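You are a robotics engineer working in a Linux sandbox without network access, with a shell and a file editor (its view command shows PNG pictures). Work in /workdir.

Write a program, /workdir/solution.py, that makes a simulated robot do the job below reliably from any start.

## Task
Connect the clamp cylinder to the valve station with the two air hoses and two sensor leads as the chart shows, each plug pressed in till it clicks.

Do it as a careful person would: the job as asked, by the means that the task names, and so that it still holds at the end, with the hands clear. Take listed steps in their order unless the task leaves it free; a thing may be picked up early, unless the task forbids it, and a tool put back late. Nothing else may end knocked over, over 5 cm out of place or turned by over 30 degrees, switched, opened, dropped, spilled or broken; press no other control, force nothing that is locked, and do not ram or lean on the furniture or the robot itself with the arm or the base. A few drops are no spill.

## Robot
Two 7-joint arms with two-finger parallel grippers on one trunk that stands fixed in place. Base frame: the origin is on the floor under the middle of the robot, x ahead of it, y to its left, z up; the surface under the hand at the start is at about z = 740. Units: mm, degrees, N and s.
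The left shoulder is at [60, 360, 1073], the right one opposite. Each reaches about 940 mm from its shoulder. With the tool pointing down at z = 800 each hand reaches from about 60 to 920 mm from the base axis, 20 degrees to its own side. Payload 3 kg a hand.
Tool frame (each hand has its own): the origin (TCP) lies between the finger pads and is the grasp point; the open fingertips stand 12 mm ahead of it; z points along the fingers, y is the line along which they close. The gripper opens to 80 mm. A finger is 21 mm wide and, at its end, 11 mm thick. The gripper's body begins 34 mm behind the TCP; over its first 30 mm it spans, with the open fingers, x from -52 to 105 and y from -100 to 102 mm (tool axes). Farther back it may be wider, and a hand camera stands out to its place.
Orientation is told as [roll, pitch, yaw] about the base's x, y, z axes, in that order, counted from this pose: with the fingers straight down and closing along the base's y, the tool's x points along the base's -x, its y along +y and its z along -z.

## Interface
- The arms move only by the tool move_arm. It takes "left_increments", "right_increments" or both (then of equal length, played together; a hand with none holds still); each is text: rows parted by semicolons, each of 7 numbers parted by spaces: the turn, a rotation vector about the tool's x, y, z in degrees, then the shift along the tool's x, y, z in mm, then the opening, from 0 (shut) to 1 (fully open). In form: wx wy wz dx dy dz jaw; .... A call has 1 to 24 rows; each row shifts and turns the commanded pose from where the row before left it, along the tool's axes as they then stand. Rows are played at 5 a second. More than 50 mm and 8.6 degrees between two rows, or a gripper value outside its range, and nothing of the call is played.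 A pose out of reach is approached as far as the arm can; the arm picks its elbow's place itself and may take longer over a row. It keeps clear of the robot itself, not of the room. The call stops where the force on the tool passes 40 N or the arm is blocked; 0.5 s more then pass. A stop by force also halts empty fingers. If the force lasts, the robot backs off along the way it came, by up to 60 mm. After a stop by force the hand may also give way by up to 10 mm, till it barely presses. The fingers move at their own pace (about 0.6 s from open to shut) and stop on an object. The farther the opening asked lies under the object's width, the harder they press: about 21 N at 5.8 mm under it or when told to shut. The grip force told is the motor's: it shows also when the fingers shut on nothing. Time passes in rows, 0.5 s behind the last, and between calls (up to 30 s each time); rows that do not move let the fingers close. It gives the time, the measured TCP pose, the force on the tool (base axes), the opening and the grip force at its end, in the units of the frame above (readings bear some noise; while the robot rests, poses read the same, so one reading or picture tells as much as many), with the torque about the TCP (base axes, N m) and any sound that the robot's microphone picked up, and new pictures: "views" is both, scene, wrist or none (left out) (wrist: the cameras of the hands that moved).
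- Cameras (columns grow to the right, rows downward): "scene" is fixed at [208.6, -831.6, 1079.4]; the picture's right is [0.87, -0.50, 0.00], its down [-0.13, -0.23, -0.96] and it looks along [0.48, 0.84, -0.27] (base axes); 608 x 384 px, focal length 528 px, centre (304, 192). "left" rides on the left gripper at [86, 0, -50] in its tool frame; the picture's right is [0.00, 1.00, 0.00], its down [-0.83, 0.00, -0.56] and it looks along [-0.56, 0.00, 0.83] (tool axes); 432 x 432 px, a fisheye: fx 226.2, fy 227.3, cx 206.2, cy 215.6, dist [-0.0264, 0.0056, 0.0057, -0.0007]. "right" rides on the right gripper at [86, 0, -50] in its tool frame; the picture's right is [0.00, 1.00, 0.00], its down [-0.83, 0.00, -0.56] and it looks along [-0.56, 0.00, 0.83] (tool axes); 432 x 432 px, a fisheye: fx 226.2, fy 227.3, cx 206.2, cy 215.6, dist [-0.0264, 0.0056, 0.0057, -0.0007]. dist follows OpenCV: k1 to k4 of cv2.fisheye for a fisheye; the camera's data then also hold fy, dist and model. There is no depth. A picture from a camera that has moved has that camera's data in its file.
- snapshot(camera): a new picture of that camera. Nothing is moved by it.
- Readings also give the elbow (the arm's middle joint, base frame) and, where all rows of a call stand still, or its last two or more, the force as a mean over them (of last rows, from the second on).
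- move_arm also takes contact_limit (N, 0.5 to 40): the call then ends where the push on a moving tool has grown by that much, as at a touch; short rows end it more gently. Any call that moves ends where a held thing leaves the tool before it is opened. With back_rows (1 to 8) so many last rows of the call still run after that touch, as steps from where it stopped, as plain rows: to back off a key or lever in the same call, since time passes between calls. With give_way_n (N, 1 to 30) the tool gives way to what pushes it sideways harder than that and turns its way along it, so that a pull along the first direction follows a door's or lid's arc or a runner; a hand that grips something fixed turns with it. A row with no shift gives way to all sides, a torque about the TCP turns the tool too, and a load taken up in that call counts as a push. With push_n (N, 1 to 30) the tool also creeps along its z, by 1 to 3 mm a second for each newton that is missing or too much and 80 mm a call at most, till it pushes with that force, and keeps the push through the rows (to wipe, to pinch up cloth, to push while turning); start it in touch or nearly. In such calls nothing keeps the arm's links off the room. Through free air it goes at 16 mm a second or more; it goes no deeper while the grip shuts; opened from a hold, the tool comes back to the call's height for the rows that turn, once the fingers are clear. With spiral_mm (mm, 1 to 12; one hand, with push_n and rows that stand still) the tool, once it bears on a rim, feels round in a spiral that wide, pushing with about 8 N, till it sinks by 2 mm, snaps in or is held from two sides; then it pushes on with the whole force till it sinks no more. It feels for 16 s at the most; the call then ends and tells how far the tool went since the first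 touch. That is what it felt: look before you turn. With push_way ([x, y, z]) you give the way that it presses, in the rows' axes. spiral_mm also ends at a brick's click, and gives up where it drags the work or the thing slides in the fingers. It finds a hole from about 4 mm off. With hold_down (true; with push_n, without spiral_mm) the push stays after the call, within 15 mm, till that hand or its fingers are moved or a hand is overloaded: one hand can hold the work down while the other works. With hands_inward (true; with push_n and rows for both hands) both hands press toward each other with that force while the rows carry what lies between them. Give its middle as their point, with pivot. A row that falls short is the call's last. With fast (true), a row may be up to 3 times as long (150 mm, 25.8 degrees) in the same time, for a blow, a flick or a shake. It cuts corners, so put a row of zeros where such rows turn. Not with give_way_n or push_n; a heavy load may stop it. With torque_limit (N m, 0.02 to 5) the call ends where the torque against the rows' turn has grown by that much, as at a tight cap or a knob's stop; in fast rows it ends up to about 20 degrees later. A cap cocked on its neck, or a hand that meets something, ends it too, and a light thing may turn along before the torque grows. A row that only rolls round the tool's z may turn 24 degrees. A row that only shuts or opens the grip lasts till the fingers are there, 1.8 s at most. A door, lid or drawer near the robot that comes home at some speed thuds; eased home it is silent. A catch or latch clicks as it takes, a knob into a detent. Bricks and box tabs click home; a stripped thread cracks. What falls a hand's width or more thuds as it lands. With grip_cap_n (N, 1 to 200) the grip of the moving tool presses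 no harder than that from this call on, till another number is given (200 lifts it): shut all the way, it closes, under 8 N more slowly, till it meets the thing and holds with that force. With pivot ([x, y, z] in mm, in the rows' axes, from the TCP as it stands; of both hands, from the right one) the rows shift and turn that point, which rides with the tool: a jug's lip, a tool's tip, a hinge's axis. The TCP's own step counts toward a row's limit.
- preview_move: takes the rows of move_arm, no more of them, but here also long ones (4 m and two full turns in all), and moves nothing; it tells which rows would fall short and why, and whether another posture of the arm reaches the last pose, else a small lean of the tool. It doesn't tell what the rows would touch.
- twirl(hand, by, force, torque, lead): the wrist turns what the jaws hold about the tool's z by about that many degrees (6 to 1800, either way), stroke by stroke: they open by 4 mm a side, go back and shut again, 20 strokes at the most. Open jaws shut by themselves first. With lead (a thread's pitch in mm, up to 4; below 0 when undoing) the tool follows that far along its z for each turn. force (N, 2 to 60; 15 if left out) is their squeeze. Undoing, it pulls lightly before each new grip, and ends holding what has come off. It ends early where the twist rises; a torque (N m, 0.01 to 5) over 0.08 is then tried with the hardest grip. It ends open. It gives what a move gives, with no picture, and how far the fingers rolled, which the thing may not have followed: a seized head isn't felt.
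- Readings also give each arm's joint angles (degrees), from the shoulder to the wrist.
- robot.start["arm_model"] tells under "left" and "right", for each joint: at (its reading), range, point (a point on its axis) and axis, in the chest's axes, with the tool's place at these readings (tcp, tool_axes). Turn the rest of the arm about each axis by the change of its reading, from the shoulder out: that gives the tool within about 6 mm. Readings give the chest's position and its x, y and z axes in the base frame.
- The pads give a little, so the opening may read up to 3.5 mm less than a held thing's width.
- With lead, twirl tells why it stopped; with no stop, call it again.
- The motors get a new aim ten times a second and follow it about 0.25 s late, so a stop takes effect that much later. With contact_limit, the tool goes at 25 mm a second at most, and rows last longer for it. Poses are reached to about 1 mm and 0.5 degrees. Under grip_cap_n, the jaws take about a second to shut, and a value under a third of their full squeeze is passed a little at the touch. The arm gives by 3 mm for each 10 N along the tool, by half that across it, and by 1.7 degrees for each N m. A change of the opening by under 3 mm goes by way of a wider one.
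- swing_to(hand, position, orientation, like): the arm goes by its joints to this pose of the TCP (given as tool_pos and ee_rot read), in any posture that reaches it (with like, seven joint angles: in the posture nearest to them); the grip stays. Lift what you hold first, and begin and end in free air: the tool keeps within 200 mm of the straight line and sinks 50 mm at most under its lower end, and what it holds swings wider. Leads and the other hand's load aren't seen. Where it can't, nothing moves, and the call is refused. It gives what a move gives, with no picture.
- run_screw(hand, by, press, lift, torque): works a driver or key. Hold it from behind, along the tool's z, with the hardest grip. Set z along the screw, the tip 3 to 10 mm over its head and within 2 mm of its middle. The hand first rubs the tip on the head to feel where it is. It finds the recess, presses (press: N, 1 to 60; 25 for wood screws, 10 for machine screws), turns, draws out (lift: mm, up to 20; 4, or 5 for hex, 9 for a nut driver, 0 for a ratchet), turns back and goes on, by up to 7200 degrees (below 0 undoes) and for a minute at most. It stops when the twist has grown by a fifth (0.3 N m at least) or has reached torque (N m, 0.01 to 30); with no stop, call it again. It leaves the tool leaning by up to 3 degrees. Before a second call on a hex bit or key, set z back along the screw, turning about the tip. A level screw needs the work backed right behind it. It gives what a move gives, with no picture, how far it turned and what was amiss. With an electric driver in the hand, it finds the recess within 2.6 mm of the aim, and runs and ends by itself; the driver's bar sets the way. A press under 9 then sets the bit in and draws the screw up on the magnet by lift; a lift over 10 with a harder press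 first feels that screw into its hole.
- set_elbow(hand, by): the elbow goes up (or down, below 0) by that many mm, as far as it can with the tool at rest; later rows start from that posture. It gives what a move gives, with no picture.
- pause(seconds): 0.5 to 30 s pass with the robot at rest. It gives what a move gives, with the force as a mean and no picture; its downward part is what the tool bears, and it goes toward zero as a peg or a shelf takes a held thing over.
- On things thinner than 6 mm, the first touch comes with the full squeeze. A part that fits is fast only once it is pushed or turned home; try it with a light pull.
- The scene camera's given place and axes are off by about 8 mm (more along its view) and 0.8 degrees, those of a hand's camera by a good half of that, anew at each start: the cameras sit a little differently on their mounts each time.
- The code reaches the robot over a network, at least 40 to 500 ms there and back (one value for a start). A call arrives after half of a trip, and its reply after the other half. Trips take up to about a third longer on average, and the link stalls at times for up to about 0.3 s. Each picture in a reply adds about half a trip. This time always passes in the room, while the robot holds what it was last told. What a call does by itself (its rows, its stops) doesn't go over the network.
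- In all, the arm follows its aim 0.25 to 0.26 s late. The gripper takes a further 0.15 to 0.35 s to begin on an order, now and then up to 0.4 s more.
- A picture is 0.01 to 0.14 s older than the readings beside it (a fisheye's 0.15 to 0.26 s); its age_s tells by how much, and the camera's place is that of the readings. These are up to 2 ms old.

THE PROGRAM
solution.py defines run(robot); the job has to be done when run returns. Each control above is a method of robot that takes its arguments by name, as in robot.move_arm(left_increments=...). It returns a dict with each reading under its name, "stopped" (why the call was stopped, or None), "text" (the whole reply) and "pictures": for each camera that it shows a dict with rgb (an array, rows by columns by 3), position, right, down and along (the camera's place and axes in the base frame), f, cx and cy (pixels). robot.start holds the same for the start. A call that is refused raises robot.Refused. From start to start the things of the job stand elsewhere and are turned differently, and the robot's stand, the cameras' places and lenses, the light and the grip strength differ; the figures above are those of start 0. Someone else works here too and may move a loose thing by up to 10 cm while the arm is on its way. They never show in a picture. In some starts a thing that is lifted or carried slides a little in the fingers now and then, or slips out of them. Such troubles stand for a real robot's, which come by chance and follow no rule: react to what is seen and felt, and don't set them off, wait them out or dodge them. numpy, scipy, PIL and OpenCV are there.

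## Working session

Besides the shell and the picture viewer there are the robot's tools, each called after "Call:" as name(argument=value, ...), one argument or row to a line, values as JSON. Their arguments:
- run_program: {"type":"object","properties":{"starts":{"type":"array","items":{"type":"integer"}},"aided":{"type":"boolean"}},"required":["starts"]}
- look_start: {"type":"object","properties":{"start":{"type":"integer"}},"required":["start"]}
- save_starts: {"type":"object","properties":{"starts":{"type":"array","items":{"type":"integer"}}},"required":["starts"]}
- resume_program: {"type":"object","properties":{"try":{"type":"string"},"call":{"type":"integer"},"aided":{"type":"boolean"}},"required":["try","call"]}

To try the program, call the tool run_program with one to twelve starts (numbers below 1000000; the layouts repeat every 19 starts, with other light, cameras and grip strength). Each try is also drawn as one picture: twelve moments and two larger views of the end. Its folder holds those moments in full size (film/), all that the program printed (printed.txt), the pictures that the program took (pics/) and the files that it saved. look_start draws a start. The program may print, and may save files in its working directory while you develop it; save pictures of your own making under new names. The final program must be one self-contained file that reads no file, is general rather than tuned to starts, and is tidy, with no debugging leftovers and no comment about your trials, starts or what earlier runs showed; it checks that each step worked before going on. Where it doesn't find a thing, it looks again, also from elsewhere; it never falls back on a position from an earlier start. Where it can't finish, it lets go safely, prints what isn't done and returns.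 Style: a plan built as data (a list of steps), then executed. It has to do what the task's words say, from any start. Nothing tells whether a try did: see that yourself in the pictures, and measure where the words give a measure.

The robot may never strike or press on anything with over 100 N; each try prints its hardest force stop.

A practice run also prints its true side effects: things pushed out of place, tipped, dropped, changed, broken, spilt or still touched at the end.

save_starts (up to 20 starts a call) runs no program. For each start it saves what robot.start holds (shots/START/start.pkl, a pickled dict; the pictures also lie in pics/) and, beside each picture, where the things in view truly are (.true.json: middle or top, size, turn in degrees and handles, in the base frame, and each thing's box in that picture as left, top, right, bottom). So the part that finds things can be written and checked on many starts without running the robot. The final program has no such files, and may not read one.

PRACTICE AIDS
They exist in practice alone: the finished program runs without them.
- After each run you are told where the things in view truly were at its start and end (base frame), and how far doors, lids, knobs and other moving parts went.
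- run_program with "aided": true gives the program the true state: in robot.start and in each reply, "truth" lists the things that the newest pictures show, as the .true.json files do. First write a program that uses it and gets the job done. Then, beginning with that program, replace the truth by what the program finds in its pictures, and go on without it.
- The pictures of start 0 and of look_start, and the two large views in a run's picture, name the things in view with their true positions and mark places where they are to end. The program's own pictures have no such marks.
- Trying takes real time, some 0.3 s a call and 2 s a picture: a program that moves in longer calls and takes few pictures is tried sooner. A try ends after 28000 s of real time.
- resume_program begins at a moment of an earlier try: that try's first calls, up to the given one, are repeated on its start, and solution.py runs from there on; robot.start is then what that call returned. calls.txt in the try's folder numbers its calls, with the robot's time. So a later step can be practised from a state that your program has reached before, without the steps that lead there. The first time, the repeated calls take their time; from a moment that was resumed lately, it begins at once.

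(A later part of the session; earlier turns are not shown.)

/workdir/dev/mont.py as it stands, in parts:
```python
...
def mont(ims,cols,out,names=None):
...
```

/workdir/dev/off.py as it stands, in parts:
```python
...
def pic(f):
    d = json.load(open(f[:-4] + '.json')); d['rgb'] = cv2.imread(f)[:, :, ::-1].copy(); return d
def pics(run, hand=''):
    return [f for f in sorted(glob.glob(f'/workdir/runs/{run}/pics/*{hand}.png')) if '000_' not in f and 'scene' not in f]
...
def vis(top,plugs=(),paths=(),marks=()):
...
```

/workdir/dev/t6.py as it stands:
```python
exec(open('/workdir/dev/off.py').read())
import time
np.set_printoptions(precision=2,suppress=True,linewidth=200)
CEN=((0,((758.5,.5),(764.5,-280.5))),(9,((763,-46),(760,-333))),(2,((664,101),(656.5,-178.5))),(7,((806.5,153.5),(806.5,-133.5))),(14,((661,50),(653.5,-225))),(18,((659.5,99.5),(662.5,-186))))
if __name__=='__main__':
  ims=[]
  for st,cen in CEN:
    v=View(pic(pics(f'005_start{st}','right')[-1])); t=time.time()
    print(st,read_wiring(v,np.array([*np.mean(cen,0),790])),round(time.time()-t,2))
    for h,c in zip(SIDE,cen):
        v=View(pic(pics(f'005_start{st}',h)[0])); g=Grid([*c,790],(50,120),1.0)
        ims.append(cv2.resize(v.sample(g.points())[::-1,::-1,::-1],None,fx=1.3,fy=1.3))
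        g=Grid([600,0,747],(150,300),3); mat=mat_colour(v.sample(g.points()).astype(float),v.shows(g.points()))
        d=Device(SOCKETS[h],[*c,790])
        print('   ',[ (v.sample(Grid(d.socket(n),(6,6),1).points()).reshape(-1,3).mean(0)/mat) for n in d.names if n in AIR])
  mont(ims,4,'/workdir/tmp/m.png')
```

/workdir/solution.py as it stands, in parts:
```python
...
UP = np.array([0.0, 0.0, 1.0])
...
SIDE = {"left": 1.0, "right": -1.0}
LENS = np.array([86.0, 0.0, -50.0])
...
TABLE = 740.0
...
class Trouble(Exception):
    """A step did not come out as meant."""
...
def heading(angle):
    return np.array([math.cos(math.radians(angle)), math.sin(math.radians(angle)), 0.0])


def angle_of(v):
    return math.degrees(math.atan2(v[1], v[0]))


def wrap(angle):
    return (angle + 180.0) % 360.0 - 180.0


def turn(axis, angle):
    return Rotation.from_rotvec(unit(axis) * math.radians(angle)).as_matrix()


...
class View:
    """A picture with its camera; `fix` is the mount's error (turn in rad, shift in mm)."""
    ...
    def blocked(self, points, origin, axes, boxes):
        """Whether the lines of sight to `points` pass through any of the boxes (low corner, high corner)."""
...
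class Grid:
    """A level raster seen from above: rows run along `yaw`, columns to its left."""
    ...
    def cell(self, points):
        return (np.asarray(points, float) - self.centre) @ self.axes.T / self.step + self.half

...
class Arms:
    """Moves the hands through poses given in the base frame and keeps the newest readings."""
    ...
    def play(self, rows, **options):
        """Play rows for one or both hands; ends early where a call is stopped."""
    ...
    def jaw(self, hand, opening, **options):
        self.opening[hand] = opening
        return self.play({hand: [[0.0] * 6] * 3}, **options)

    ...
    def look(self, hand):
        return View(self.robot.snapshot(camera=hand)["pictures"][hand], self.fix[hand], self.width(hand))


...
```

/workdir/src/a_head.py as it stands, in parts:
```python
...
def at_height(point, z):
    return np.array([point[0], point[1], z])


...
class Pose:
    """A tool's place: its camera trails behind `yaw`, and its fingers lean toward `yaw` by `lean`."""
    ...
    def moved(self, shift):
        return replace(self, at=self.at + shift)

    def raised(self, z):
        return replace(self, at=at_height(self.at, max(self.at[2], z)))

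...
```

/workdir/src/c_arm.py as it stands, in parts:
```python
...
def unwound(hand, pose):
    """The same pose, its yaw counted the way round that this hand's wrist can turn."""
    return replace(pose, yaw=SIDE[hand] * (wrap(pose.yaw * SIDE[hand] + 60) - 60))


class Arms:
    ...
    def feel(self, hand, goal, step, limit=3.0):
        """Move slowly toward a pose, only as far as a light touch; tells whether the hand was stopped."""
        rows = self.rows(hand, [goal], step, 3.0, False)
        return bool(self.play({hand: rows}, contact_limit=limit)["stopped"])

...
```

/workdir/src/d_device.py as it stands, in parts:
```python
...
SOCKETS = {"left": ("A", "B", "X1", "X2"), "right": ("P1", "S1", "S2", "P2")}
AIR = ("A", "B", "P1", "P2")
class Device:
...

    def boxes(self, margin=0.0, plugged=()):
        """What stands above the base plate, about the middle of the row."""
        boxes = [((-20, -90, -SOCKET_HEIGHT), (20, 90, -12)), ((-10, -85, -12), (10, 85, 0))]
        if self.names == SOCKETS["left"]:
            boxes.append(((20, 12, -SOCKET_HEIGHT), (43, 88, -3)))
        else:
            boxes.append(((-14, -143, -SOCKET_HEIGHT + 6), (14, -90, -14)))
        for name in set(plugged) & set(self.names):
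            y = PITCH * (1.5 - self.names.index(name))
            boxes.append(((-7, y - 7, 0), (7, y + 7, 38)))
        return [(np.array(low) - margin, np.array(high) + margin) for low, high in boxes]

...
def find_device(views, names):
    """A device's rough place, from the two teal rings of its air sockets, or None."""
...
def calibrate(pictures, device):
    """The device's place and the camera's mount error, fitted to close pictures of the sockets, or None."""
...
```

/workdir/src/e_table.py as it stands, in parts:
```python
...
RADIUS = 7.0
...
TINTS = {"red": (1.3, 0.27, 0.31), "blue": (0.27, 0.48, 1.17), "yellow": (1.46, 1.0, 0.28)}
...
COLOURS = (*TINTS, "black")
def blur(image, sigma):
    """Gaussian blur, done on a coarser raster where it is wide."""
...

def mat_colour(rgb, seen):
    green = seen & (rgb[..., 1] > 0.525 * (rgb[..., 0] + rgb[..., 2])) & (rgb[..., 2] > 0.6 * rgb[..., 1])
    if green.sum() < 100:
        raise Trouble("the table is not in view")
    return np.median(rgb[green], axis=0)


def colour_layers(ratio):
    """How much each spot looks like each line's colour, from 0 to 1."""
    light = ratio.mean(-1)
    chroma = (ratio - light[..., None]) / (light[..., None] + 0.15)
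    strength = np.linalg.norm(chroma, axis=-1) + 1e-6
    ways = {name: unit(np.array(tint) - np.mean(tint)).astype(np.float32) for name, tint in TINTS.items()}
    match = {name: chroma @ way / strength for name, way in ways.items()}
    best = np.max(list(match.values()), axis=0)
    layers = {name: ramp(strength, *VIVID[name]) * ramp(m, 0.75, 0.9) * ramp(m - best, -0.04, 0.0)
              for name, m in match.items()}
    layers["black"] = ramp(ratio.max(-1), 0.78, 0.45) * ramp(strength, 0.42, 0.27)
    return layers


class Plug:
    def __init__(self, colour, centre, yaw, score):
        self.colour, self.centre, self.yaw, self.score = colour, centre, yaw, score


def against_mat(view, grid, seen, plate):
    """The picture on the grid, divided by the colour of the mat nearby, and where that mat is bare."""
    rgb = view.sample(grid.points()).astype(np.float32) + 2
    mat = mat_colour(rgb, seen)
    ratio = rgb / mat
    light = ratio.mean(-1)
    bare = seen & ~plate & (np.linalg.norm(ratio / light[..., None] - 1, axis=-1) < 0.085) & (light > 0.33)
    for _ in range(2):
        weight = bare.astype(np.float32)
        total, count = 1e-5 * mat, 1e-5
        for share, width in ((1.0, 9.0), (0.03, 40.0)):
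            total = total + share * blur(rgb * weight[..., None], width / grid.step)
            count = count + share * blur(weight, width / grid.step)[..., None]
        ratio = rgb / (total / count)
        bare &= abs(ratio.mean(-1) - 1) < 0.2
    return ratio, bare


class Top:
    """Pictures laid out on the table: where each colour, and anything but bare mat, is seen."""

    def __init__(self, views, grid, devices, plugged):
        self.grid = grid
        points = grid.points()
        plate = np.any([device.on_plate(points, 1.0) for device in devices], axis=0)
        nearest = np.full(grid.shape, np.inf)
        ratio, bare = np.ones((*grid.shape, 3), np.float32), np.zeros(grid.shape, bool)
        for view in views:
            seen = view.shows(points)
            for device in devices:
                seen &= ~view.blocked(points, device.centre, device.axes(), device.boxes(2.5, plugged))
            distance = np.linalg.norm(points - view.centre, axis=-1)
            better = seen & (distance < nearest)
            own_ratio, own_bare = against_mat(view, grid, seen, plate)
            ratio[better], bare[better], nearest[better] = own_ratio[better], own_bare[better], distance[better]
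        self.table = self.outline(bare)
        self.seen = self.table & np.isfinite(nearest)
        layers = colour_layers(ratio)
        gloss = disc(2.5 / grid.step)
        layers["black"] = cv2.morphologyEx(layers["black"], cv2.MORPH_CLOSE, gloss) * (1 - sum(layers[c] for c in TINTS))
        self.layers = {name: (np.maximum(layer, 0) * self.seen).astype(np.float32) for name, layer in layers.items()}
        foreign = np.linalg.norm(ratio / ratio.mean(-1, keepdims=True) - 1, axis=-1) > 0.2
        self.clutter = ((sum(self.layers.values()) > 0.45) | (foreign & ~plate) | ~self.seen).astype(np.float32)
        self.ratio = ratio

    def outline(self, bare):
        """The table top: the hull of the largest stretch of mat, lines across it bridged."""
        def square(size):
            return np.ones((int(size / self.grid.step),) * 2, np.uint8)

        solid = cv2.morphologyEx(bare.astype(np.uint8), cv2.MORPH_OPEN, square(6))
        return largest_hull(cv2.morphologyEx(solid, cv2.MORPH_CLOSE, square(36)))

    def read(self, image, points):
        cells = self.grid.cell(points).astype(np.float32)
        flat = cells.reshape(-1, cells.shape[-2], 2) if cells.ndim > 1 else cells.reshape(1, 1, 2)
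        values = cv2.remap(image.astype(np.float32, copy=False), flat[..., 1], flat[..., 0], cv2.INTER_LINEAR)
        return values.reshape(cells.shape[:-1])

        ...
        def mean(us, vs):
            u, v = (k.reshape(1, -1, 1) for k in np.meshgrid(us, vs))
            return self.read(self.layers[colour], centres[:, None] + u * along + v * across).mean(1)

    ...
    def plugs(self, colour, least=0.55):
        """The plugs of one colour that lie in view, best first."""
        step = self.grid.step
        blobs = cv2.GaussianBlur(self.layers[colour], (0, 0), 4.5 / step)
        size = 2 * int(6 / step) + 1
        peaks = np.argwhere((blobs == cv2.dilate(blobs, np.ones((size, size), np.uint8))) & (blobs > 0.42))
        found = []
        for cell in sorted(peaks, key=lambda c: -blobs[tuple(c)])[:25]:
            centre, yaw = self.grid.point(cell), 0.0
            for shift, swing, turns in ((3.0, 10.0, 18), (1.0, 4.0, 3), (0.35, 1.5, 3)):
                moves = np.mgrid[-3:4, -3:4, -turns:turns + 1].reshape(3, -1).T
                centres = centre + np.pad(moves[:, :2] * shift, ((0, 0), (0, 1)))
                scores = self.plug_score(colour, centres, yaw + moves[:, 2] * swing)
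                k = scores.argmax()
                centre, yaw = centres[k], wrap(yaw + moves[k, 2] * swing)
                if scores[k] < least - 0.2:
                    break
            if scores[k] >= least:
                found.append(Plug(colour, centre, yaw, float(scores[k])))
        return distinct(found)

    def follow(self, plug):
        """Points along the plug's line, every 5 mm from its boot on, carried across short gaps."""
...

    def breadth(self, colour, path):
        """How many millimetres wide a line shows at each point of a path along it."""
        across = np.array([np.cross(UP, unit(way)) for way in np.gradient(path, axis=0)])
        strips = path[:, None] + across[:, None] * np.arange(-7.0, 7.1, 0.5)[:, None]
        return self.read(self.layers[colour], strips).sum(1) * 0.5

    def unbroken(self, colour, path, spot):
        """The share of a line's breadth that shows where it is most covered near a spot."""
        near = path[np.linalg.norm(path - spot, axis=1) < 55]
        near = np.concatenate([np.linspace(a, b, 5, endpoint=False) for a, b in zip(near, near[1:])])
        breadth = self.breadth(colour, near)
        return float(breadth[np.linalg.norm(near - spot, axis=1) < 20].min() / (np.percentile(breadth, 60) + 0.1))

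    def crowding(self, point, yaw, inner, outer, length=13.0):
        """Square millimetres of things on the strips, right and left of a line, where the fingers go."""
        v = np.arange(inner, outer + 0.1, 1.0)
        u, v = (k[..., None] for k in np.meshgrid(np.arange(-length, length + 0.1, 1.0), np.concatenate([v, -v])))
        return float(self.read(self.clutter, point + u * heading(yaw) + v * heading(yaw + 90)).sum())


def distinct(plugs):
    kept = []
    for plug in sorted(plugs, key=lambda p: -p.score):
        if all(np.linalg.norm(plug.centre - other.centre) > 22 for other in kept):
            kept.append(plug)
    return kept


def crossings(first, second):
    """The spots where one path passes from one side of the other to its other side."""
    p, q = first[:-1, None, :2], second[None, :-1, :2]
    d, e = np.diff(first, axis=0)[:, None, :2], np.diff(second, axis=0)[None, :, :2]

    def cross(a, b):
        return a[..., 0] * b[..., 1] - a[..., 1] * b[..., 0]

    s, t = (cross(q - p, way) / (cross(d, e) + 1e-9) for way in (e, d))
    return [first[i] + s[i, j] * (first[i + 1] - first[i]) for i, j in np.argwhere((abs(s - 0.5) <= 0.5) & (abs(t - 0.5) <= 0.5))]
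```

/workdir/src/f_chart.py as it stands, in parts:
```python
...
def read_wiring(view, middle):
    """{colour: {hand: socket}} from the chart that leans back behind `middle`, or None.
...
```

View /workdir/tmp/m.png

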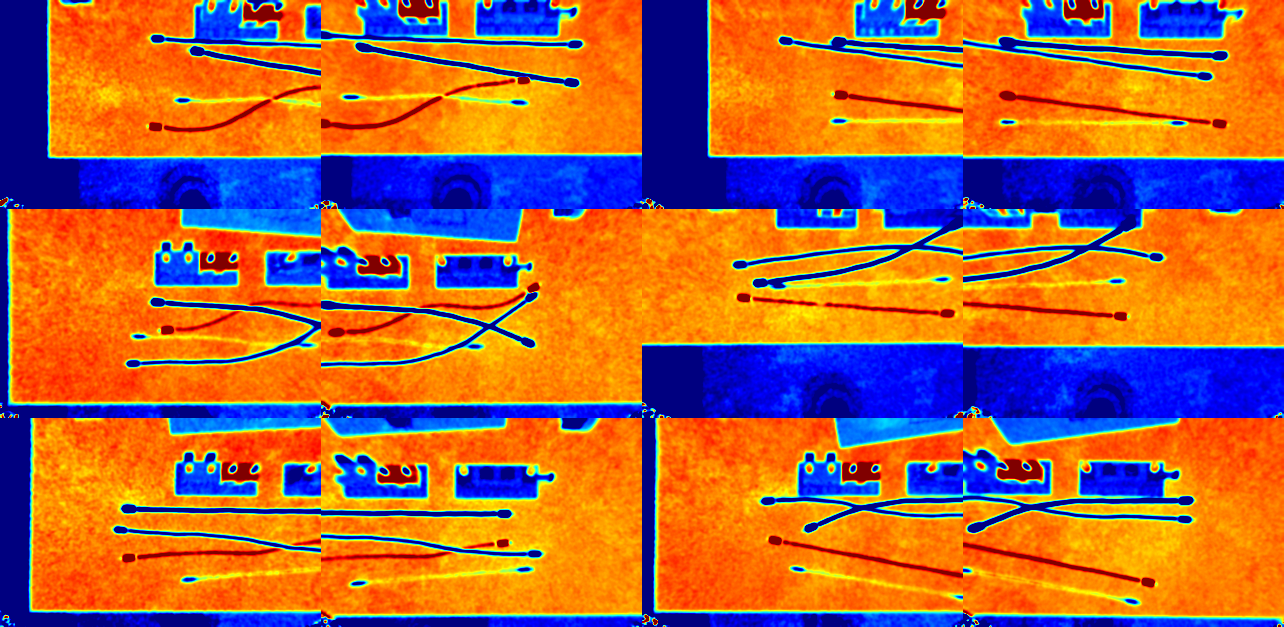

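```bash
cd /workdir && python3 - <<'EOF'
s=open('/workdir/src/e_table.py').read()
a=s.index('def mat_colour('); b=s.index('def colour_layers(')
s=s[:a]+'''def greenness(rgb):
    return 2 * rgb[..., 1] / (rgb[..., 0] + rgb[..., 2])


def mat_colour(rgb, seen):
    """The colour of the pale green mat, the greenest of the pale things in view."""
    pale = rgb[seen & (rgb.min(-1) > np.maximum(25, 0.6 * rgb.max(-1)))]
    if len(pale) < 100:
        raise Trouble("the table is not in view")
    green = greenness(pale)
    return np.median(pale[abs(green - np.percentile(green, 80)) < 0.04], axis=0)


'''+s[b:]
s=s.replace('''(light > 0.33)
''','''(light > 0.33)
    bare &= greenness(blur(ratio, 2.0 / grid.step)) > 0.96
''')
s=s.replace('''class Plug:
    def __init__(self, colour, centre, yaw, score):
        self.colour, self.centre, self.yaw, self.score = colour, centre, yaw, score
''','''@dataclass(eq=False)
class Plug:
    """A plug that lies on the table, its pin toward `yaw`."""

    colour: str
    centre: np.ndarray
    yaw: float
    score: float = 0.0
''')
s=s.replace('''    def __init__(self, views, grid, devices, plugged):
        self.grid = grid
        points = grid.points()
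        plate = np.any([device.on_plate(points, 1.0) for device in devices], axis=0)
''','''    def __init__(self, views, grid, bench):
        self.grid = grid
        points = grid.points()
        plate = bench.on_plate(points, 1.0)
''')
s=s.replace('''            for device in devices:
                seen &= ~view.blocked(points, device.centre, device.axes(), device.boxes(2.5, plugged))
            distance = np.linalg.norm(points - view.centre, axis=-1)
            better = seen & (distance < nearest)
''','''            for device in bench.devices.values():
                seen &= ~view.blocked(points, device.centre, device.axes(), device.boxes(2.5, bench.seated))
            far = np.linalg.norm(points - view.centre, axis=-1)
            better = seen & (far < nearest)
''').replace("own_bare[better], distance[better]","own_bare[better], far[better]")
s=s.replace("        self.table = self.outline(bare)\n        self.seen = self.table & np.isfinite(nearest)","        self.seen = self.outline(bare) & np.isfinite(nearest)")
s=s.replace("        self.ratio = ratio\n","        self.ratio = ratio  #dev\n")
s=s.replace('''        blobs = cv2.GaussianBlur(self.layers[colour], (0, 0), 4.5 / step)
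''','''        blobs = cv2.GaussianBlur(self.layers[colour], (0, 0), 4.5 / step) * (blur(self.layers[colour], 16 / step) < 0.45)
''')
a=s.index('    def crowding('); b=s.index('def distinct(')
s=s[:a]+'''    def area(self, image, point, yaw, inner, outer, length):
        """Square millimetres of `image` on two strips, right and left of a point on a line."""
        v = np.arange(inner, outer + 0.1, 1.0)
        u, v = (k[..., None] for k in np.meshgrid(np.arange(-length, length + 0.1, 1.0), np.concatenate([v, -v])))
        return float(self.read(image, point + u * heading(yaw) + v * heading(yaw + 90)).sum())

    def crowding(self, colour, point, yaw, radius, opening):
        """Square millimetres of other things that the fingers would land on or pinch, taking hold there."""
        crowding = self.area(self.clutter, point, yaw, radius + 3.5, opening / 2 + 12, 10)
        return crowding + sum(self.area(self.layers[c], point, yaw, 0.5, radius + 3, 10) for c in TINTS if c != colour)

    def clutter_without(self, plug):
        """The clutter as it would be with this plug and its line taken away."""
        clutter = self.clutter.copy()
        for points, width in ((self.follow(plug), 12), (plug.centre + np.outer((-15, 20), heading(plug.yaw)), 20)):
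            cells = self.grid.cell(points)[:, ::-1].round().astype(np.int32)
            cv2.polylines(clutter, [cells], False, 0.0, round(width / self.grid.step))
        return np.maximum(clutter, ~self.seen)


'''+s[b:]
s=s.replace("np.linalg.norm(plug.centre - other.centre) > 22","distance(plug.centre, other.centre) > 22")
open('/workdir/src/e_table.py','w').write(s)
s=open('/workdir/src/d_device.py').read()
s=s.replace("plugged=()","seated=()").replace("set(plugged)","set(seated)")
open('/workdir/src/d_device.py','w').write(s)
EOF
cat > src/g_room.py <<'EOF'


# ---------------------------------------------------------------- where a hand can work

TILT = 45.0
PLUG_JAW, LINE_JAW = 21.0, 14.0
FINGERTIP = 12.0
SLACK = 200.0
CROWDED = 22.0


def box_faces(low, high):
    """Points on the faces of a box."""
    points = np.stack(np.meshgrid(*(np.linspace(a, b, math.ceil((b - a) / 9) + 1) for a, b in zip(low, high))), -1)
    return points[((points == low) | (points == high)).any(-1)]


PALM = np.concatenate([box_faces((-29, -100, -64), (29, 102, -34)), box_faces((-52, -21, -87), (-29, 21, -45)),
                       box_faces((70, -20, -70), (105, 20, -38))])
FINGER = np.concatenate([box_faces((-10.5, 0, -10), (10.5, 11, FINGERTIP)), box_faces((-10.5, 4, -34), (10.5, 24, -10))])


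def in_reach(hand, pose):
    """Whether the arm is long enough for a pose, and its last joint turns far enough."""
    fingers = pose.axes[:, 2]
    arm = pose.at - 207 * fingers - np.array([60.0, 360 * SIDE[hand], 1073.0])
    stretch = math.hypot(np.linalg.norm(np.cross(arm, fingers)) - 88, arm @ fingers)
    wrist = SIDE[hand] * (unwound(hand, pose).yaw - angle_of(arm))
    return 230 < stretch < 695 and -195 < wrist < 105


class Bench:
    """The two devices, each under the name of the hand that serves it, and the plugs seated in them."""

    def __init__(self):
        self.devices, self.seated = {}, {}

    @property
    def middle(self):
        return np.mean([device.centre for device in self.devices.values()], axis=0)

    @property
    def row(self):
        return min(device.centre[0] for device in self.devices.values())

    def on_plate(self, points, margin=0.0):
        return np.any([device.on_plate(points, margin) for device in self.devices.values()], axis=0)

    def has_room(self, pose, opening, margin):
        """Whether a hand keeps clear of the devices, the seated plugs and the chart behind them."""
        finger = FINGER + opening / 2 * LEFT
        points = pose.at + np.concatenate([PALM, finger, finger * (1, -1, 1)]) @ pose.axes.T
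        for device in self.devices.values():
            q = (points - device.centre) @ device.axes()
            for low, high in device.boxes(margin, self.seated) + [((70 - margin, -190, -99), (300, 190, 300))]:
                if ((q > low) & (q < high)).all(-1).any():
                    return False
        return True


def pick_pose(plug):
    """The hand leans back over the line, so that it can later hold the plug upright from the front."""
    return Pose(at_height(plug.centre - 1.5 * heading(plug.yaw), TABLE + 16), plug.yaw - 180, -TILT)


def hover_pose(pose):
    return pose.moved(66 * UP + (30 * heading(pose.yaw) if pose.lean else 0))


def can_pick(bench, hand, plug, margin=4.0):
    pose = pick_pose(plug)
    outward = abs(wrap(plug.yaw - 90 * SIDE[hand])) < 115
    return (outward and in_reach(hand, pose) and in_reach(hand, hover_pose(pose)) and not bench.on_plate(plug.centre, 30)
            and bench.has_room(pose, PLUG_JAW, margin))


@dataclass
class Hold:
    """A grip from above on a plug, or on its line `back` mm behind it."""

    hand: str
    pose: Pose
    back: float
    cost: float

    @property
    def opening(self):
        return LINE_JAW if self.back else PLUG_JAW


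def holds_from_above(bench, top, plug, failed):
    """The ways to take hold of a plug or its line in order to shift it, best first."""
    path, holds = top.follow(plug), []
    spots = [(0, plug.centre, plug.yaw + 180)]
    spots += [(20 + 5 * i, path[i], angle_of(path[i + 2] - path[i - 2])) for i in range(4, min(len(path) - 2, 50), 2)]
    for back, point, along in spots:
        opening, radius, rolls = (LINE_JAW, 2.5, (0, 4)) if back else (PLUG_JAW, RADIUS, (0, 5, 9, 13))
        if back and (bench.on_plate(point, 22) or top.read(top.layers[plug.colour], point) < 0.3):
            continue
        cost = back + 60 * bool(back) + 4 * top.crowding(plug.colour, point, along, radius, opening)
        cost += 120 * sum(distance(point, spot) < 12 for spot in failed)
        for hand, yaw in itertools.product(SIDE, (along, along + 180)):
            for roll in sorted({*rolls, *(-r for r in rolls)}, key=abs):
                depth = max(FINGERTIP + (opening / 2 + 11) * math.sin(math.radians(abs(roll))), 0 if back else 14.5) - RADIUS
                pose = Pose(point, yaw, 0.0, roll)
                pose = pose.moved(-depth * pose.axes[:, 2])
                if in_reach(hand, pose) and bench.has_room(pose, opening, 2.5):
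                    crossed = max(0.0, SIDE[hand] * (bench.middle[1] + 70 - point[1]))
                    holds.append(Hold(hand, pose, back, cost + abs(roll) + 15 * (yaw != along) + 0.2 * crossed))
                    break
    return sorted(holds, key=lambda hold: hold.cost)


def carried(pose, plug, goal):
    """Where a hand that holds a plug has to go for the plug to arrive at `goal`."""
    swing = wrap(goal.yaw - plug.yaw)
    return Pose(pose.at + goal.centre - plug.centre + (turn(UP, swing) - np.eye(3)) @ (pose.at - plug.centre), pose.yaw + swing)


def better_place(bench, top, hand, plug, hold, pivot, near, far):
    """A free spot, `near` to `far` from the line's other end, where `hand` can pick the plug up."""
    clutter, bearing = top.clutter_without(plug), angle_of(plug.centre - pivot)
    goals = []
    for centre in Grid(plug.centre, (300, 300), 10.0).points().reshape(-1, 3):
        reach, way = distance(centre[:2], pivot[:2]), angle_of(centre - pivot)
        if near <= reach <= far and centre[0] < bench.row - 30 and abs(wrap(way - 90 * SIDE[hand])) < 80:
            cost = distance(centre, plug.centre) + abs(reach - distance(plug.centre[:2], pivot[:2]))
            yaw = way + np.clip(0.4 * wrap(way - bearing) + 0.5 * wrap(plug.yaw - bearing), -20, 20)
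            goals += [(cost + 1.5 * abs(off), Plug(plug.colour, centre, yaw + off)) for off in (0, -15, 15)]
    best, least = None, np.inf
    for cost, goal in sorted(goals, key=lambda pair: pair[0]):
        if cost > least:
            break
        cost += top.area(clutter, goal.centre, goal.yaw, 0.5, 27, 24) + 0.15 * top.area(clutter, goal.centre, goal.yaw, 28, 42, 24)
        pose = carried(hold.pose, plug, goal)
        if cost < least and can_pick(bench, hand, goal, 22) and in_reach(hold.hand, pose) and bench.has_room(pose, 30, 5):
            best, least = goal, cost
    return best
EOF
cat > src/h_job.py <<'EOF'


# ---------------------------------------------------------------- the job

PIN = 12.0
HALF_BODY = 13.5
CARRY_HEIGHT = TABLE + 150
LOOKOUTS = ((0, 0, 0), (-70, 110, -40), (50, -70, -50), (30, 150, -90))


@dataclass
class Grip:
    """What a hand holds: where to put it down, and the plug's middle in the tool's axes."""

    colour: str
    rest: Pose
    offset: np.ndarray = None


class Job:
    def __init__(self, robot):
        self.arms, self.bench = Arms(robot), Bench()
        self.wiring, self.order, self.grips, self.failed = {}, [], {}, []

    # ---- getting about

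    def lookout(self, hand, k=0):
        """A place high in front of the devices from which a hand's camera sees its half of the table."""
        x, y = (self.bench.row - 200, self.bench.middle[1] + 70) if len(self.bench.devices) == 2 else (560, -20)
        dx, dy, dz = LOOKOUTS[k % len(LOOKOUTS)]
        return Pose(np.array([max(x, 500) + dx, y + SIDE[hand] * (240 + dy), TABLE + 290 + dz]), 0.0, -6.0)

    def way_to(self, hand, goal):
        """Up, across and down again, clear of what lies on the table."""
        return [self.arms.pose(hand).raised(TABLE + 150), goal.raised(TABLE + 170), goal]

    def travel(self, hand, goal, opening=None):
        """Take an empty hand somewhere; the other one makes way if it is empty too."""
        other = OTHER[hand]
        if other not in self.grips:
            aside = self.lookout(other)
            aside.at[1] = SIDE[other] * max(SIDE[other] * aside.at[1], SIDE[other] * goal.at[1] + 420)
            if SIDE[other] * (self.arms.pose(other).at[1] - aside.at[1]) < -30 or self.arms.pose(other).at[2] < TABLE + 190:
                self.arms.go({other: self.way_to(other, aside)})
        if opening is not None:
            self.arms.opening[hand] = opening
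        self.arms.go({hand: self.way_to(hand, goal)})

    def withdraw(self, k=0):
        """Both hands to their lookouts."""
        ways = {hand: self.way_to(hand, self.lookout(hand, k)) for hand in SIDE}
        for hand in SIDE:
            self.arms.opening[hand] = 80.0
            ways[hand][0:0] = []
        self.arms.go(ways)

    # ---- looking

    def find_devices(self, attempt):
        self.withdraw(attempt)
        views = self.arms.look(*SIDE)
        found = {hand: find_device(views, names) for hand, names in SOCKETS.items()}
        if None in found.values():
            raise Trouble("the valve station and the cylinder are not both in view")
        self.bench.devices = found

    def measure_sockets(self, hand, attempt):
        """Close views from four sides tell both the sockets' places and how the camera sits on the hand."""
        device = self.bench.devices[hand]
        if attempt:
            self.withdraw(attempt)
            device = find_device(self.arms.look(*SIDE), SOCKETS[hand]) or device
        bearing = angle_of(device.centre - (60, 360 * SIDE[hand], 0))
        pictures = []
        for lean, twist, offset in ((10, -75, (15, 0, 75)), (10, 75, (15, 0, 75)), (5, 0, (25, 0, 95)), (25, 0, (20, 0, 110))):
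            axes = Pose(device.centre, bearing, lean).axes @ turn(UP, (twist + bearing) * (1 - 0.15 * attempt))
            roll, pitch, yaw = Rotation.from_matrix(axes * [-1, 1, -1]).as_euler("xyz", degrees=True)
            pose = Pose(device.centre + offset, yaw, -pitch, roll)
            while not in_reach(hand, pose) and pose.at[0] > device.centre[0] - 60:
                pose = pose.moved(-10 * AHEAD)
            if pictures:
                self.arms.go({hand: [pose]})
            else:
                self.travel(hand, pose)
            pictures.append(self.arms.look(hand)[0].picture)
        fit = calibrate(pictures, device)
        if fit is None:
            raise Trouble("the sockets do not show clearly")
        self.bench.devices[hand], self.arms.fix[hand] = fit
        log(hand, fit[0].centre, fit[0].yaw, fit[1][3:])  #dev

    def read_chart(self, attempt):
        hand = "right" if attempt % 2 == 0 else "left"
        lens = at_height(self.bench.middle + (-90, (0, 0, 80, -80)[attempt % 4], 0), TABLE + 300)
        pose = Pose(lens, 0.0, 34.0)
        self.travel(hand, pose.moved(-pose.axes @ LENS))
        self.wiring = read_wiring(self.arms.look(hand)[0], self.bench.middle) or {}
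        if not self.wiring:
            raise Trouble("the chart cannot be read")

    def survey(self, k=0):
        self.withdraw(k)
        near, far = 290.0, self.bench.row + 110
        grid = Grid(((near + far) / 2, self.bench.middle[1] + 60, TABLE + RADIUS), ((far - near) / 2, 560), 1.0)
        return Top(self.arms.look(*SIDE), grid, self.bench)

    def close_look(self, hand, point):
        return Top(self.arms.look(hand), Grid(at_height(point, TABLE + RADIUS), (80, 80), 0.5), self.bench)

    def sort_lines(self, attempt):
        """Lines that lie on top come first; else hoses before leads, and the shorter before the longer."""
        top = self.survey(attempt)
        paths = {colour: max((top.follow(plug) for plug in top.plugs(colour)[:2]), key=len, default=()) for colour in COLOURS}
        dump(top, 'sort')  #dev
        if attempt < 2 and min(map(len, paths.values())) < 40:
            raise Trouble("not all four lines are in view")
        covered = {colour: [] for colour in COLOURS}
        for a, b in itertools.combinations([colour for colour in COLOURS if len(paths[colour]) >= 40], 2):
            for spot in crossings(paths[a][:-8], paths[b][:-8]):
                lead = top.unbroken(a, paths[a], spot) - top.unbroken(b, paths[b], spot)
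                log('crossing', a, b, spot, lead * 10)  #dev
                covered[b if lead > 0 else a].append(a if lead > 0 else b)
        waiting = sorted(COLOURS, key=lambda colour: (self.wiring[colour]["left"] not in AIR, self.span(colour)))
        self.order = []
        while waiting:
            self.order.append(min(waiting, key=lambda colour: sum(upper in waiting for upper in covered[colour])))
            waiting.remove(self.order[-1])

    # ---- one line

    def socket(self, colour, hand):
        return self.bench.devices[hand].socket(self.wiring[colour][hand])

    def span(self, colour):
        return distance(self.socket(colour, "left"), self.socket(colour, "right"))

    def open_ends(self, colour):
        return [hand for hand in SIDE if self.wiring[colour][hand] not in self.bench.seated]

    def find_plugs(self, colour, first):
        """The loose plugs of a line, each under the hand that is to plug it in."""
        hands = self.open_ends(colour)
        for k in range(first, first + len(LOOKOUTS)):
            top = self.survey(k)
            plugs = sorted(top.plugs(colour), key=lambda plug: -plug.score - min(len(top.follow(plug)), 30) / 100)[:len(hands)]
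            log('plugs', colour, [(p.centre[:2].round(), round(p.yaw), round(p.score, 2)) for p in plugs]); dump(top, colour, plugs)  #dev
            if len(plugs) == len(hands):
                return top, dict(zip(hands, sorted(plugs, key=lambda plug: -plug.centre[1])))
        raise Trouble(f"a {colour} plug is not to be seen")

    def lies_well(self, hand, plug, top):
        crowding = top.crowding(plug.colour, plug.centre, plug.yaw, RADIUS, PLUG_JAW)
        log('lies', hand, crowding, can_pick(self.bench, hand, plug))  #dev
        return (crowding < CROWDED and can_pick(self.bench, hand, plug)
                and all(distance(plug.centre, spot) > 12 for spot in self.failed))

    def connect(self, colour, attempt):
        """Shift the line's plugs till they can be picked up, then take both ends to their sockets."""
        for _ in range(7):
            if not self.open_ends(colour):
                return
            top, plugs = self.find_plugs(colour, attempt // 3)
            awkward = [hand for hand, plug in plugs.items() if not self.lies_well(hand, plug, top)]
            if len(plugs) == 2 and plugs["left"].centre[1] - plugs["right"].centre[1] < 300:
                awkward.append(min(SIDE, key=lambda hand: SIDE[hand] * (plugs[hand].centre[1] - self.bench.middle[1])))
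            if awkward:
                self.shift(max(awkward, key=lambda hand: plugs[hand].centre[0]), plugs, top)
                continue
            for hand, plug in plugs.items():
                self.pick(hand, plug)
            self.present()
            for hand in plugs:
                self.insert(hand)
            return
        raise Trouble(f"the {colour} plugs cannot be laid ready")

    def seen_again(self, hand, plug):
        """The plug as the hand's camera sees it from close by; it must not have been moved meanwhile."""
        top = self.close_look(hand, plug.centre)
        near = min(top.plugs(plug.colour), key=lambda other: distance(other.centre, plug.centre), default=None)
        log('close', hand, near and (near.centre, round(near.yaw), round(near.score, 2)))  #dev
        if near is None or distance(near.centre, plug.centre) > 35 or abs(wrap(near.yaw - plug.yaw)) > 35:
            raise Trouble(f"the {plug.colour} plug is no longer where it was")
        return top, near

    def grasp(self, hand, pose, spot, press, widths):
        """Come down onto a pose by feel, `press` mm further if nothing stops the hand, and shut the fingers."""
        self.arms.go({hand: [pose.moved(40 * UP), pose.moved(14 * UP)]}, step=15)
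        self.arms.feel(hand, pose.moved(-press * UP), 2.5)
        short = self.arms.pose(hand).at[2] - pose.at[2]
        width = self.arms.jaw(hand, 0.0) if short < 4.5 else 0.0
        log('grasp', hand, short, width)  #dev
        if not widths[0] < width < widths[1]:
            self.failed.append(spot)
            raise Trouble(f"the {hand} hand did not get hold")

    def shift(self, owner, plugs, top):
        """Move a plug that lies badly to a spot where its hand can pick it up."""
        plug, other = plugs[owner], OTHER[owner]
        length = self.span(plug.colour) + SLACK
        if other in plugs:
            pivot = plugs[other].centre
            near, far = max(340, distance(pivot, plug.centre) - 60), length + 100
        else:
            pivot, near, far = self.socket(plug.colour, other), length - 190, length - 60
        for hold in holds_from_above(self.bench, top, plug, self.failed)[:6]:
            goal = better_place(self.bench, top, owner, plug, hold, pivot, near, far)
            if goal is not None:
                break
        else:
            raise Trouble(f"there is no way to shift the {plug.colour} plug")
        log('shift', hold.hand, hold.back, hold.pose.roll, round(hold.cost), plug.centre, round(plug.yaw), '->', goal.centre, round(goal.yaw))  #dev
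        hand, pose = hold.hand, hold.pose
        self.travel(hand, hover_pose(pose), hold.opening)
        if hold.back:
            spot = at_height(pose.at, TABLE + RADIUS)
            pose = pose.moved(self.close_look(hand, spot).line_offset(plug.colour, spot, pose.yaw))
            self.grasp(hand, pose, spot, 4.0, (1.0, 8.0))
        else:
            near = self.seen_again(hand, plug)[1]
            pose, plug = replace(carried(pose, plug, near), roll=pose.roll), near
            self.grasp(hand, pose, plug.centre, 0.0, (10.0, 20.0))
        self.grips[hand] = Grip(plug.colour, carried(pose, plug, goal))
        rest = self.grips[hand].rest
        self.arms.go({hand: [pose.moved(35 * UP), rest.moved(35 * UP), rest.moved(12 * UP)]}, step=16, spin=5)
        self.put_down(hand)

    def put_down(self, hand):
        """Lower what the hand holds till it touches the table, and let go."""
        grip = self.grips[hand]
        self.arms.feel(hand, grip.rest.moved(-3 * UP), 3.0)
        self.arms.jaw(hand, self.arms.width(hand) + 10)
        del self.grips[hand]
        self.arms.go({hand: [self.arms.pose(hand).moved(60 * UP)]}, step=20)

    def pick(self, hand, plug):
        """Take a plug off the table and hold it up, out of the other hand's way."""
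        self.travel(hand, hover_pose(pick_pose(plug)), PLUG_JAW)
        top, plug = self.seen_again(hand, plug)
        if not self.lies_well(hand, plug, top):
            self.failed.append(plug.centre)
            raise Trouble(f"the {plug.colour} plug does not lie free")
        self.grasp(hand, pick_pose(plug), plug.centre, 6.0, (11.5, 15.5))
        pose = self.arms.pose(hand)
        self.grips[hand] = Grip(plug.colour, pose, pose.axes.T @ (plug.centre - pose.at) * (1, 0, 1))
        spy(self, hand, 'picked')  #dev
        lifted = Pose(pose.at + 75 * UP + 25 * heading(pose.yaw), pose.yaw)
        self.arms.go({hand: [pose.moved(20 * UP), lifted]}, step=14, spin=6)
        self.check_hold(hand)

    def check_hold(self, hand):
        if self.arms.width(hand) < 10:
            raise Trouble(f"the plug has slipped from the {hand} hand")

    def seat_pose(self, hand):
        """Where the hand is when the plug that it holds sits in its socket."""
        grip = self.grips[hand]
        pose = Pose(self.socket(grip.colour, hand) + HALF_BODY * UP, self.bench.devices[hand].yaw, TILT)
        return pose.moved(-pose.axes @ grip.offset)

    def backed_off(self, hand):
        pose = self.arms.pose(hand).raised(CARRY_HEIGHT)
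        return pose.moved(min(0.0, self.bench.row - 130 - pose.at[0]) * AHEAD)

    def present(self):
        """Bring the held plugs, pins down, in front of their sockets; the right hand leaves room for the left."""
        ready = {hand: self.seat_pose(hand).moved(-70 * AHEAD).raised(CARRY_HEIGHT) for hand in self.grips}
        if len(ready) == 2:
            ready["right"].at[1] = min(ready["right"].at[1], ready["left"].at[1] - 260)
        self.arms.go({hand: [self.backed_off(hand)] for hand in ready}, step=20)
        self.arms.go({hand: [pose] for hand, pose in ready.items()}, step=20, spin=6)
        for hand in ready:
            self.check_hold(hand)

    def insert(self, hand):
        """Slide the plug in over its socket from the front, press it home and let go."""
        colour = self.grips[hand].colour
        for spiral in (5, 8, 11):
            seat = self.seat_pose(hand)
            over = seat.moved((PIN + 5) * UP)
            self.arms.go({hand: [over.moved(-60 * AHEAD + 25 * UP), over.moved(-25 * AHEAD)]}, step=16)
            spy(self, hand, 'front')  #dev
            self.arms.feel(hand, over, 4.0, 4.0)
            self.check_hold(hand)
            if self.press(hand, seat, spiral):
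                self.bench.seated[self.wiring[colour][hand]] = colour
                self.let_go(hand)
                return
            self.check_hold(hand)
            self.arms.go({hand: [self.arms.pose(hand).raised(over.at[2] + 8), over.moved(-40 * AHEAD + 25 * UP)]}, step=8)
        raise Trouble(f"the {colour} plug does not click into {self.wiring[colour][hand]}")

    def press(self, hand, seat, spiral):
        """Press a plug down into its socket; tells whether it is latched."""
        touched = self.arms.feel(hand, seat.moved(-3 * UP), 1.5)
        log('contact', hand, touched, self.arms.pose(hand).at - seat.at, self.arms.state.get('heard'))  #dev
        if not touched:
            return False
        way = (self.arms.pose(hand).axes.T @ -UP).tolist()
        reply = self.arms.play({hand: [STILL] * 5}, push_n=20, spiral_mm=spiral, push_way=way)
        pose = self.arms.pose(hand)
        log('push', pose.at - seat.at, reply.get('heard'), self.arms.width(hand), str(reply['stopped'])[29:150])  #dev
        if distance(pose.at[:2], seat.at[:2]) > 12 or pose.at[2] > seat.at[2] + 6:
            return False
        held = self.arms.feel(hand, pose.moved(5 * UP), 0.6, 4.0)
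        log('pull', held, self.arms.pose(hand).at - pose.at)  #dev
        return held and self.arms.width(hand) > 10

    def let_go(self, hand):
        self.arms.jaw(hand, 24.0)
        del self.grips[hand]
        pose = self.arms.pose(hand)
        self.arms.go({hand: [pose.moved(25 * (UP - AHEAD)), pose.moved(60 * UP - 110 * AHEAD)]}, step=16)
        self.arms.go({hand: self.way_to(hand, self.lookout(hand))})

    # ---- putting things right

    def recover(self):
        """Lay down whatever is still held, and lift the empty hands off the table."""
        for hand in SIDE:
            if hand in self.grips and self.arms.width(hand) < 1:
                del self.grips[hand]
            if hand not in self.grips:
                if self.arms.opening[hand] < PLUG_JAW:
                    self.arms.jaw(hand, max(self.arms.width(hand) + 8, LINE_JAW))
                self.arms.go({hand: [self.arms.pose(hand).raised(CARRY_HEIGHT), self.backed_off(hand)]}, step=20)
                self.arms.go({hand: self.way_to(hand, self.lookout(hand, 1))})
        for hand, grip in self.grips.items():
            if grip.offset is not None and OTHER[hand] not in self.open_ends(grip.colour):
                reach = self.span(grip.colour) + SLACK - 110
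                yaw = SIDE[hand] * (90 + math.degrees(math.asin(190 / reach)))
                grip.rest = pick_pose(Plug(grip.colour, self.socket(grip.colour, OTHER[hand]) + reach * heading(yaw), yaw))
        if self.grips:
            self.arms.go({hand: [self.backed_off(hand)] for hand in self.grips}, step=20)
            above = {hand: replace(grip.rest, lean=0.0).moved(70 * UP + 20 * heading(grip.rest.yaw)) for hand, grip in self.grips.items()}
            self.arms.go({hand: [pose] for hand, pose in above.items()}, step=20, spin=6)
        for hand in list(self.grips):
            self.arms.go({hand: [self.grips[hand].rest.moved(20 * UP)]}, step=14, spin=6)
            self.put_down(hand)
            self.arms.go({hand: self.way_to(hand, self.lookout(hand, 1))})


# ---------------------------------------------------------------- the plan

@dataclass
class Step:
    title: str
    action: object
    arguments: tuple = ()
    attempts: int = 4


def execute(job, plan):
    """Carry out the steps in turn, each with a few attempts; returns those that failed."""
    failed = []
    for step in plan:
        for attempt in range(step.attempts):
            try:
                log('=====', step.title, attempt, job.arms.state['time_s'])  #dev
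                step.action(*step.arguments, attempt)
                break
            except (Trouble, job.arms.robot.Refused) as trouble:
                print(f"{step.title}: {trouble}"[:150])
                log('TROUBLE', job.arms.state['time_s'], str(trouble))  #dev
                try:
                    job.recover()
                except Trouble as t:
                    log('RECOVER TROUBLE', str(t))  #dev
        else:
            failed.append(step)
    return failed


def run(robot):
    job = Job(robot)
    preparation = [
        Step("find the valve station and the cylinder", job.find_devices),
        Step("measure the valve station's sockets", job.measure_sockets, ("left",)),
        Step("measure the cylinder's sockets", job.measure_sockets, ("right",)),
        Step("read the chart", job.read_chart),
        Step("see which lines lie on top", job.sort_lines),
    ]
    if execute(job, preparation):
        return
    plan = [Step(f"connect {colour}", job.connect, (colour,), 5) for colour in job.order]
    failed = execute(job, plan)
    job.survey(); robot.snapshot(camera='scene')  #dev
    print("not done:", [s.title for s in failed], job.arms.state['time_s'])
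EOF
python3 - <<'EOF'
s=open('/workdir/src/e_table.py').read()
s=s.replace('''    def breadth(self''','''    def line_offset(self, colour, point, yaw):
        """How far to the side of a point a line really runs."""
        v = np.arange(-14.0, 14.1, 0.5)
        strip = point + v[:, None, None] * heading(yaw + 90) + np.arange(-6.0, 6.1)[:, None] * heading(yaw)
        profile = np.convolve(self.read(self.layers[colour], strip).mean(1), np.hanning(13) / 6, "same")
        if profile.max() < 0.4:
            raise Trouble(f"the {colour} line is no longer where it was")
        return v[profile.argmax()] * heading(yaw + 90)

    def breadth(self''',1)
open('/workdir/src/e_table.py','w').write(s)
EOF
cat > dev/tail.py <<'EOF'


def log(*a):
    with open('log.txt', 'a') as f:
        print(*[np.round(x, 1).tolist() if isinstance(x, (np.ndarray, float)) else x for x in a], file=f)
_n = [0]
def dump(top, name, plugs=()):
    raw = (np.clip(top.ratio[:, :, ::-1] * 150, 0, 255) * (0.4 + 0.6 * top.seen[..., None])).astype(np.uint8).copy()
    for p in plugs:
        a = heading(p.yaw); b = heading(p.yaw + 90)
        q = np.array([p.centre + u * a + v * b for u, v in ((15.5, 9), (27, 0), (15.5, -9), (-15.5, -9), (-15.5, 9))])
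        cv2.polylines(raw, [np.round(top.grid.cell(q)[:, ::-1] * 16).astype(np.int32)], True, (255, 0, 255), 1, cv2.LINE_AA, 4)
    _n[0] += 1
    cv2.imwrite('top_%02d_%s.png' % (_n[0], name), raw[::-1, ::-1])
def spy(job, hand, tag):
    job.arms.look(hand)
    r = job.arms.robot.snapshot(camera=hand) if 'truth' in job.arms.robot.start else {}
    pose = job.arms.pose(hand); g = job.grips[hand]
    T = r.get('truth') or []
    T = T['things'] if isinstance(T, dict) else T
    T = sorted((t for t in T if 'plug' in t['name']), key=lambda t: distance(t['centre'], pose.at))
    if T: log('spy', hand, tag, 'true', pose.axes.T @ (np.array(T[0]['centre']) - pose.at), 'tilt', T[0].get('tilt'), 'model', g.offset, 'w', job.arms.width(hand))
EOF
cat > dev/build.sh <<'EOF'
#!/bin/bash
# build.sh [final]
cd /workdir
if [ "$1" = final ]; then cat src/*.py | grep -v '#dev$' > solution.py; else cat src/*.py dev/tail.py > solution.py; fi
python3 -m py_compile solution.py && wc -l solution.py; rm -rf __pycache__
EOF
chmod +x dev/build.sh; dev/build.sh
cat > dev/t8.py <<'EOF'
exec(open('/workdir/dev/t6.py').read().split("if __name__")[0])
log=lambda *a:0
ims=[]
for st,cen in CEN:
    V=[View(pic(pics(f'005_start{st}',h)[0])) for h in SIDE]; B=Bench(); fx={}
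    for h,c in zip(SIDE,cen):
        P=[pic(f) for f in pics(f'005_start{st}',h)[1:5]]
        B.devices[h],fx[h]=calibrate(P,find_device(V,SOCKETS[h]))
    V=[View(pic(pics(f'005_start{st}',h)[0]),fx[h]) for h in SIDE]
    top=Top(V,Grid([(290+B.row+110)/2,B.middle[1]+60,747],((B.row+110-290)/2,560),1.0),B)
    ps={c:top.plugs(c) for c in COLOURS}; goals=[]; marks=[]
    print(st,[len(ps[c]) for c in COLOURS])
    for c,L in zip(COLOURS,(480,580,480,380)):
        pl=dict(zip(SIDE,sorted(ps[c][:2],key=lambda p:-p.centre[1])))
        for h,p in pl.items():
            cr=top.crowding(c,p.centre,p.yaw,7,21); ok=can_pick(B,h,p)
            if cr>5 or not ok: print('   ',c,h,round(cr),ok,end=' ')
            if cr>CROWDED or not ok:
                t=time.time(); H=holds_from_above(B,top,p,[]); pv=pl[OTHER[h]].centre
                g=better_place(B,top,h,p,H[0],pv,max(340,distance(pv,p.centre)-60),L+100); goals.append(g); marks.append(H[0].pose.at)
                print(H[0].hand,H[0].back,H[0].pose.roll,round(H[0].cost),g.centre-p.centre,round(wrap(g.yaw-p.yaw)),round(time.time()-t,1),end='')
            if cr>5 or not ok: print()
    ims.append(cv2.resize(vis(top,sum(ps.values(),[])+goals,(),marks),None,fx=.6,fy=.6,interpolation=cv2.INTER_AREA))
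mont(ims,2,'/workdir/tmp/m.png')
EOF
python3 dev/t8.py
```

```text
1194 solution.py
0 [2, 2, 2, 4]
    red left 36 False left 40 4 104 [-70.  10.   0.] 9 0.4
    blue right 4 False right 0 0 16 [-70. -30.   0.] 2 0.7
    yellow right 117 True right 60 0 120 [-50. -30.   0.] -3 0.3
9 [2, 2, 2, 4]
    red left 168 False right 260 0 335 [-80.   0.   0.] -4 0.5
    red right 0 False right 0 -5 5 [-60.   0.   0.] -12 0.4
    black right 110 True right 110 0 170 [-40.   0.   0.] -7 0.2
2 [2, 2, 2, 4]
    red left 0 False left 0 5 5 [-40.  70.   0.] 19 0.8
    blue right 243 False right 70 -4 134 [-70. -20.   0.] -16 0.4
    yellow left 9 True 
    yellow right 122 False right 90 -4 154 [-90. -10.   0.] -23 0.5
    black right 61 True right 110 0 175 [-30.   0.   0.] -7 0.2
7 [2, 2, 2, 4]
    red right 77 False right 180 0 240 [-120.  -20.    0.] -29 0.5
    blue right 0 False right 0 0 0 [-30.   0.   0.] 1 0.2
14 [2, 2, 2, 4]
    red right 0 False right 0 -5 5 [-60. -40.   0.] 6 0.8
    black left 6 False Traceback (most recent call last):
  File "/workdir/dev/t8.py", line 21, in <module>
    print(H[0].hand,H[0].back,H[0].pose.roll,round(H[0].cost),g.centre-p.centre,round(wrap(g.yaw-p.yaw)),round(time.time()-t,1),end='')
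                                                              ^^^^^^^^
AttributeError: 'NoneType' object has no attribute 'centre'
```

```bash
cd /workdir && sed -i 's/^                print(H\[0\].hand/                if g is None: goals.pop(); continue\n                print(H[0].hand/; s/print(st,\[len(ps\[c\]) for c in COLOURS\])/print(st,[(p.centre[:2],round(p.score,2)) for p in ps["black"]])/' dev/t8.py && python3 dev/t8.py | grep -v '^  '; wc -l src/*
```

```text
0 [(array([ 549.96, -282.92]), 0.9), (array([562.31, 134.08]), 0.9), (array([860.96, 476.08]), 0.82), (array([434.31, 476.08]), 0.77)]
9 [(array([ 507.21, -323.58]), 0.83), (array([505.21,  98.12]), 0.8), (array([814.56, 418.12]), 0.64), (array([434.86, 427.77]), 0.6)]
2 [(array([ 469.49, -174.43]), 0.81), (array([491.14, 242.92]), 0.78), (array([411.84, 574.27]), 0.78), (array([761.79, 575.92]), 0.77)]
7 [(array([ 633.58, -170.7 ]), 0.92), (array([484.23, 625.95]), 0.79), (array([617.23, 248.6 ]), 0.75), (array([905.23, 625.95]), 0.66)]
14 [(array([761.17, 525.81]), 0.82), (array([403.52, 116.11]), 0.81), (array([ 438.52, -302.19]), 0.81), (array([376.52, 525.81]), 0.77)]
   79 src/a_head.py
   94 src/b_view.py
   89 src/c_arm.py
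  105 src/d_device.py
  246 src/e_table.py
   33 src/f_chart.py
  138 src/g_room.py
  388 src/h_job.py
 1172 total
```

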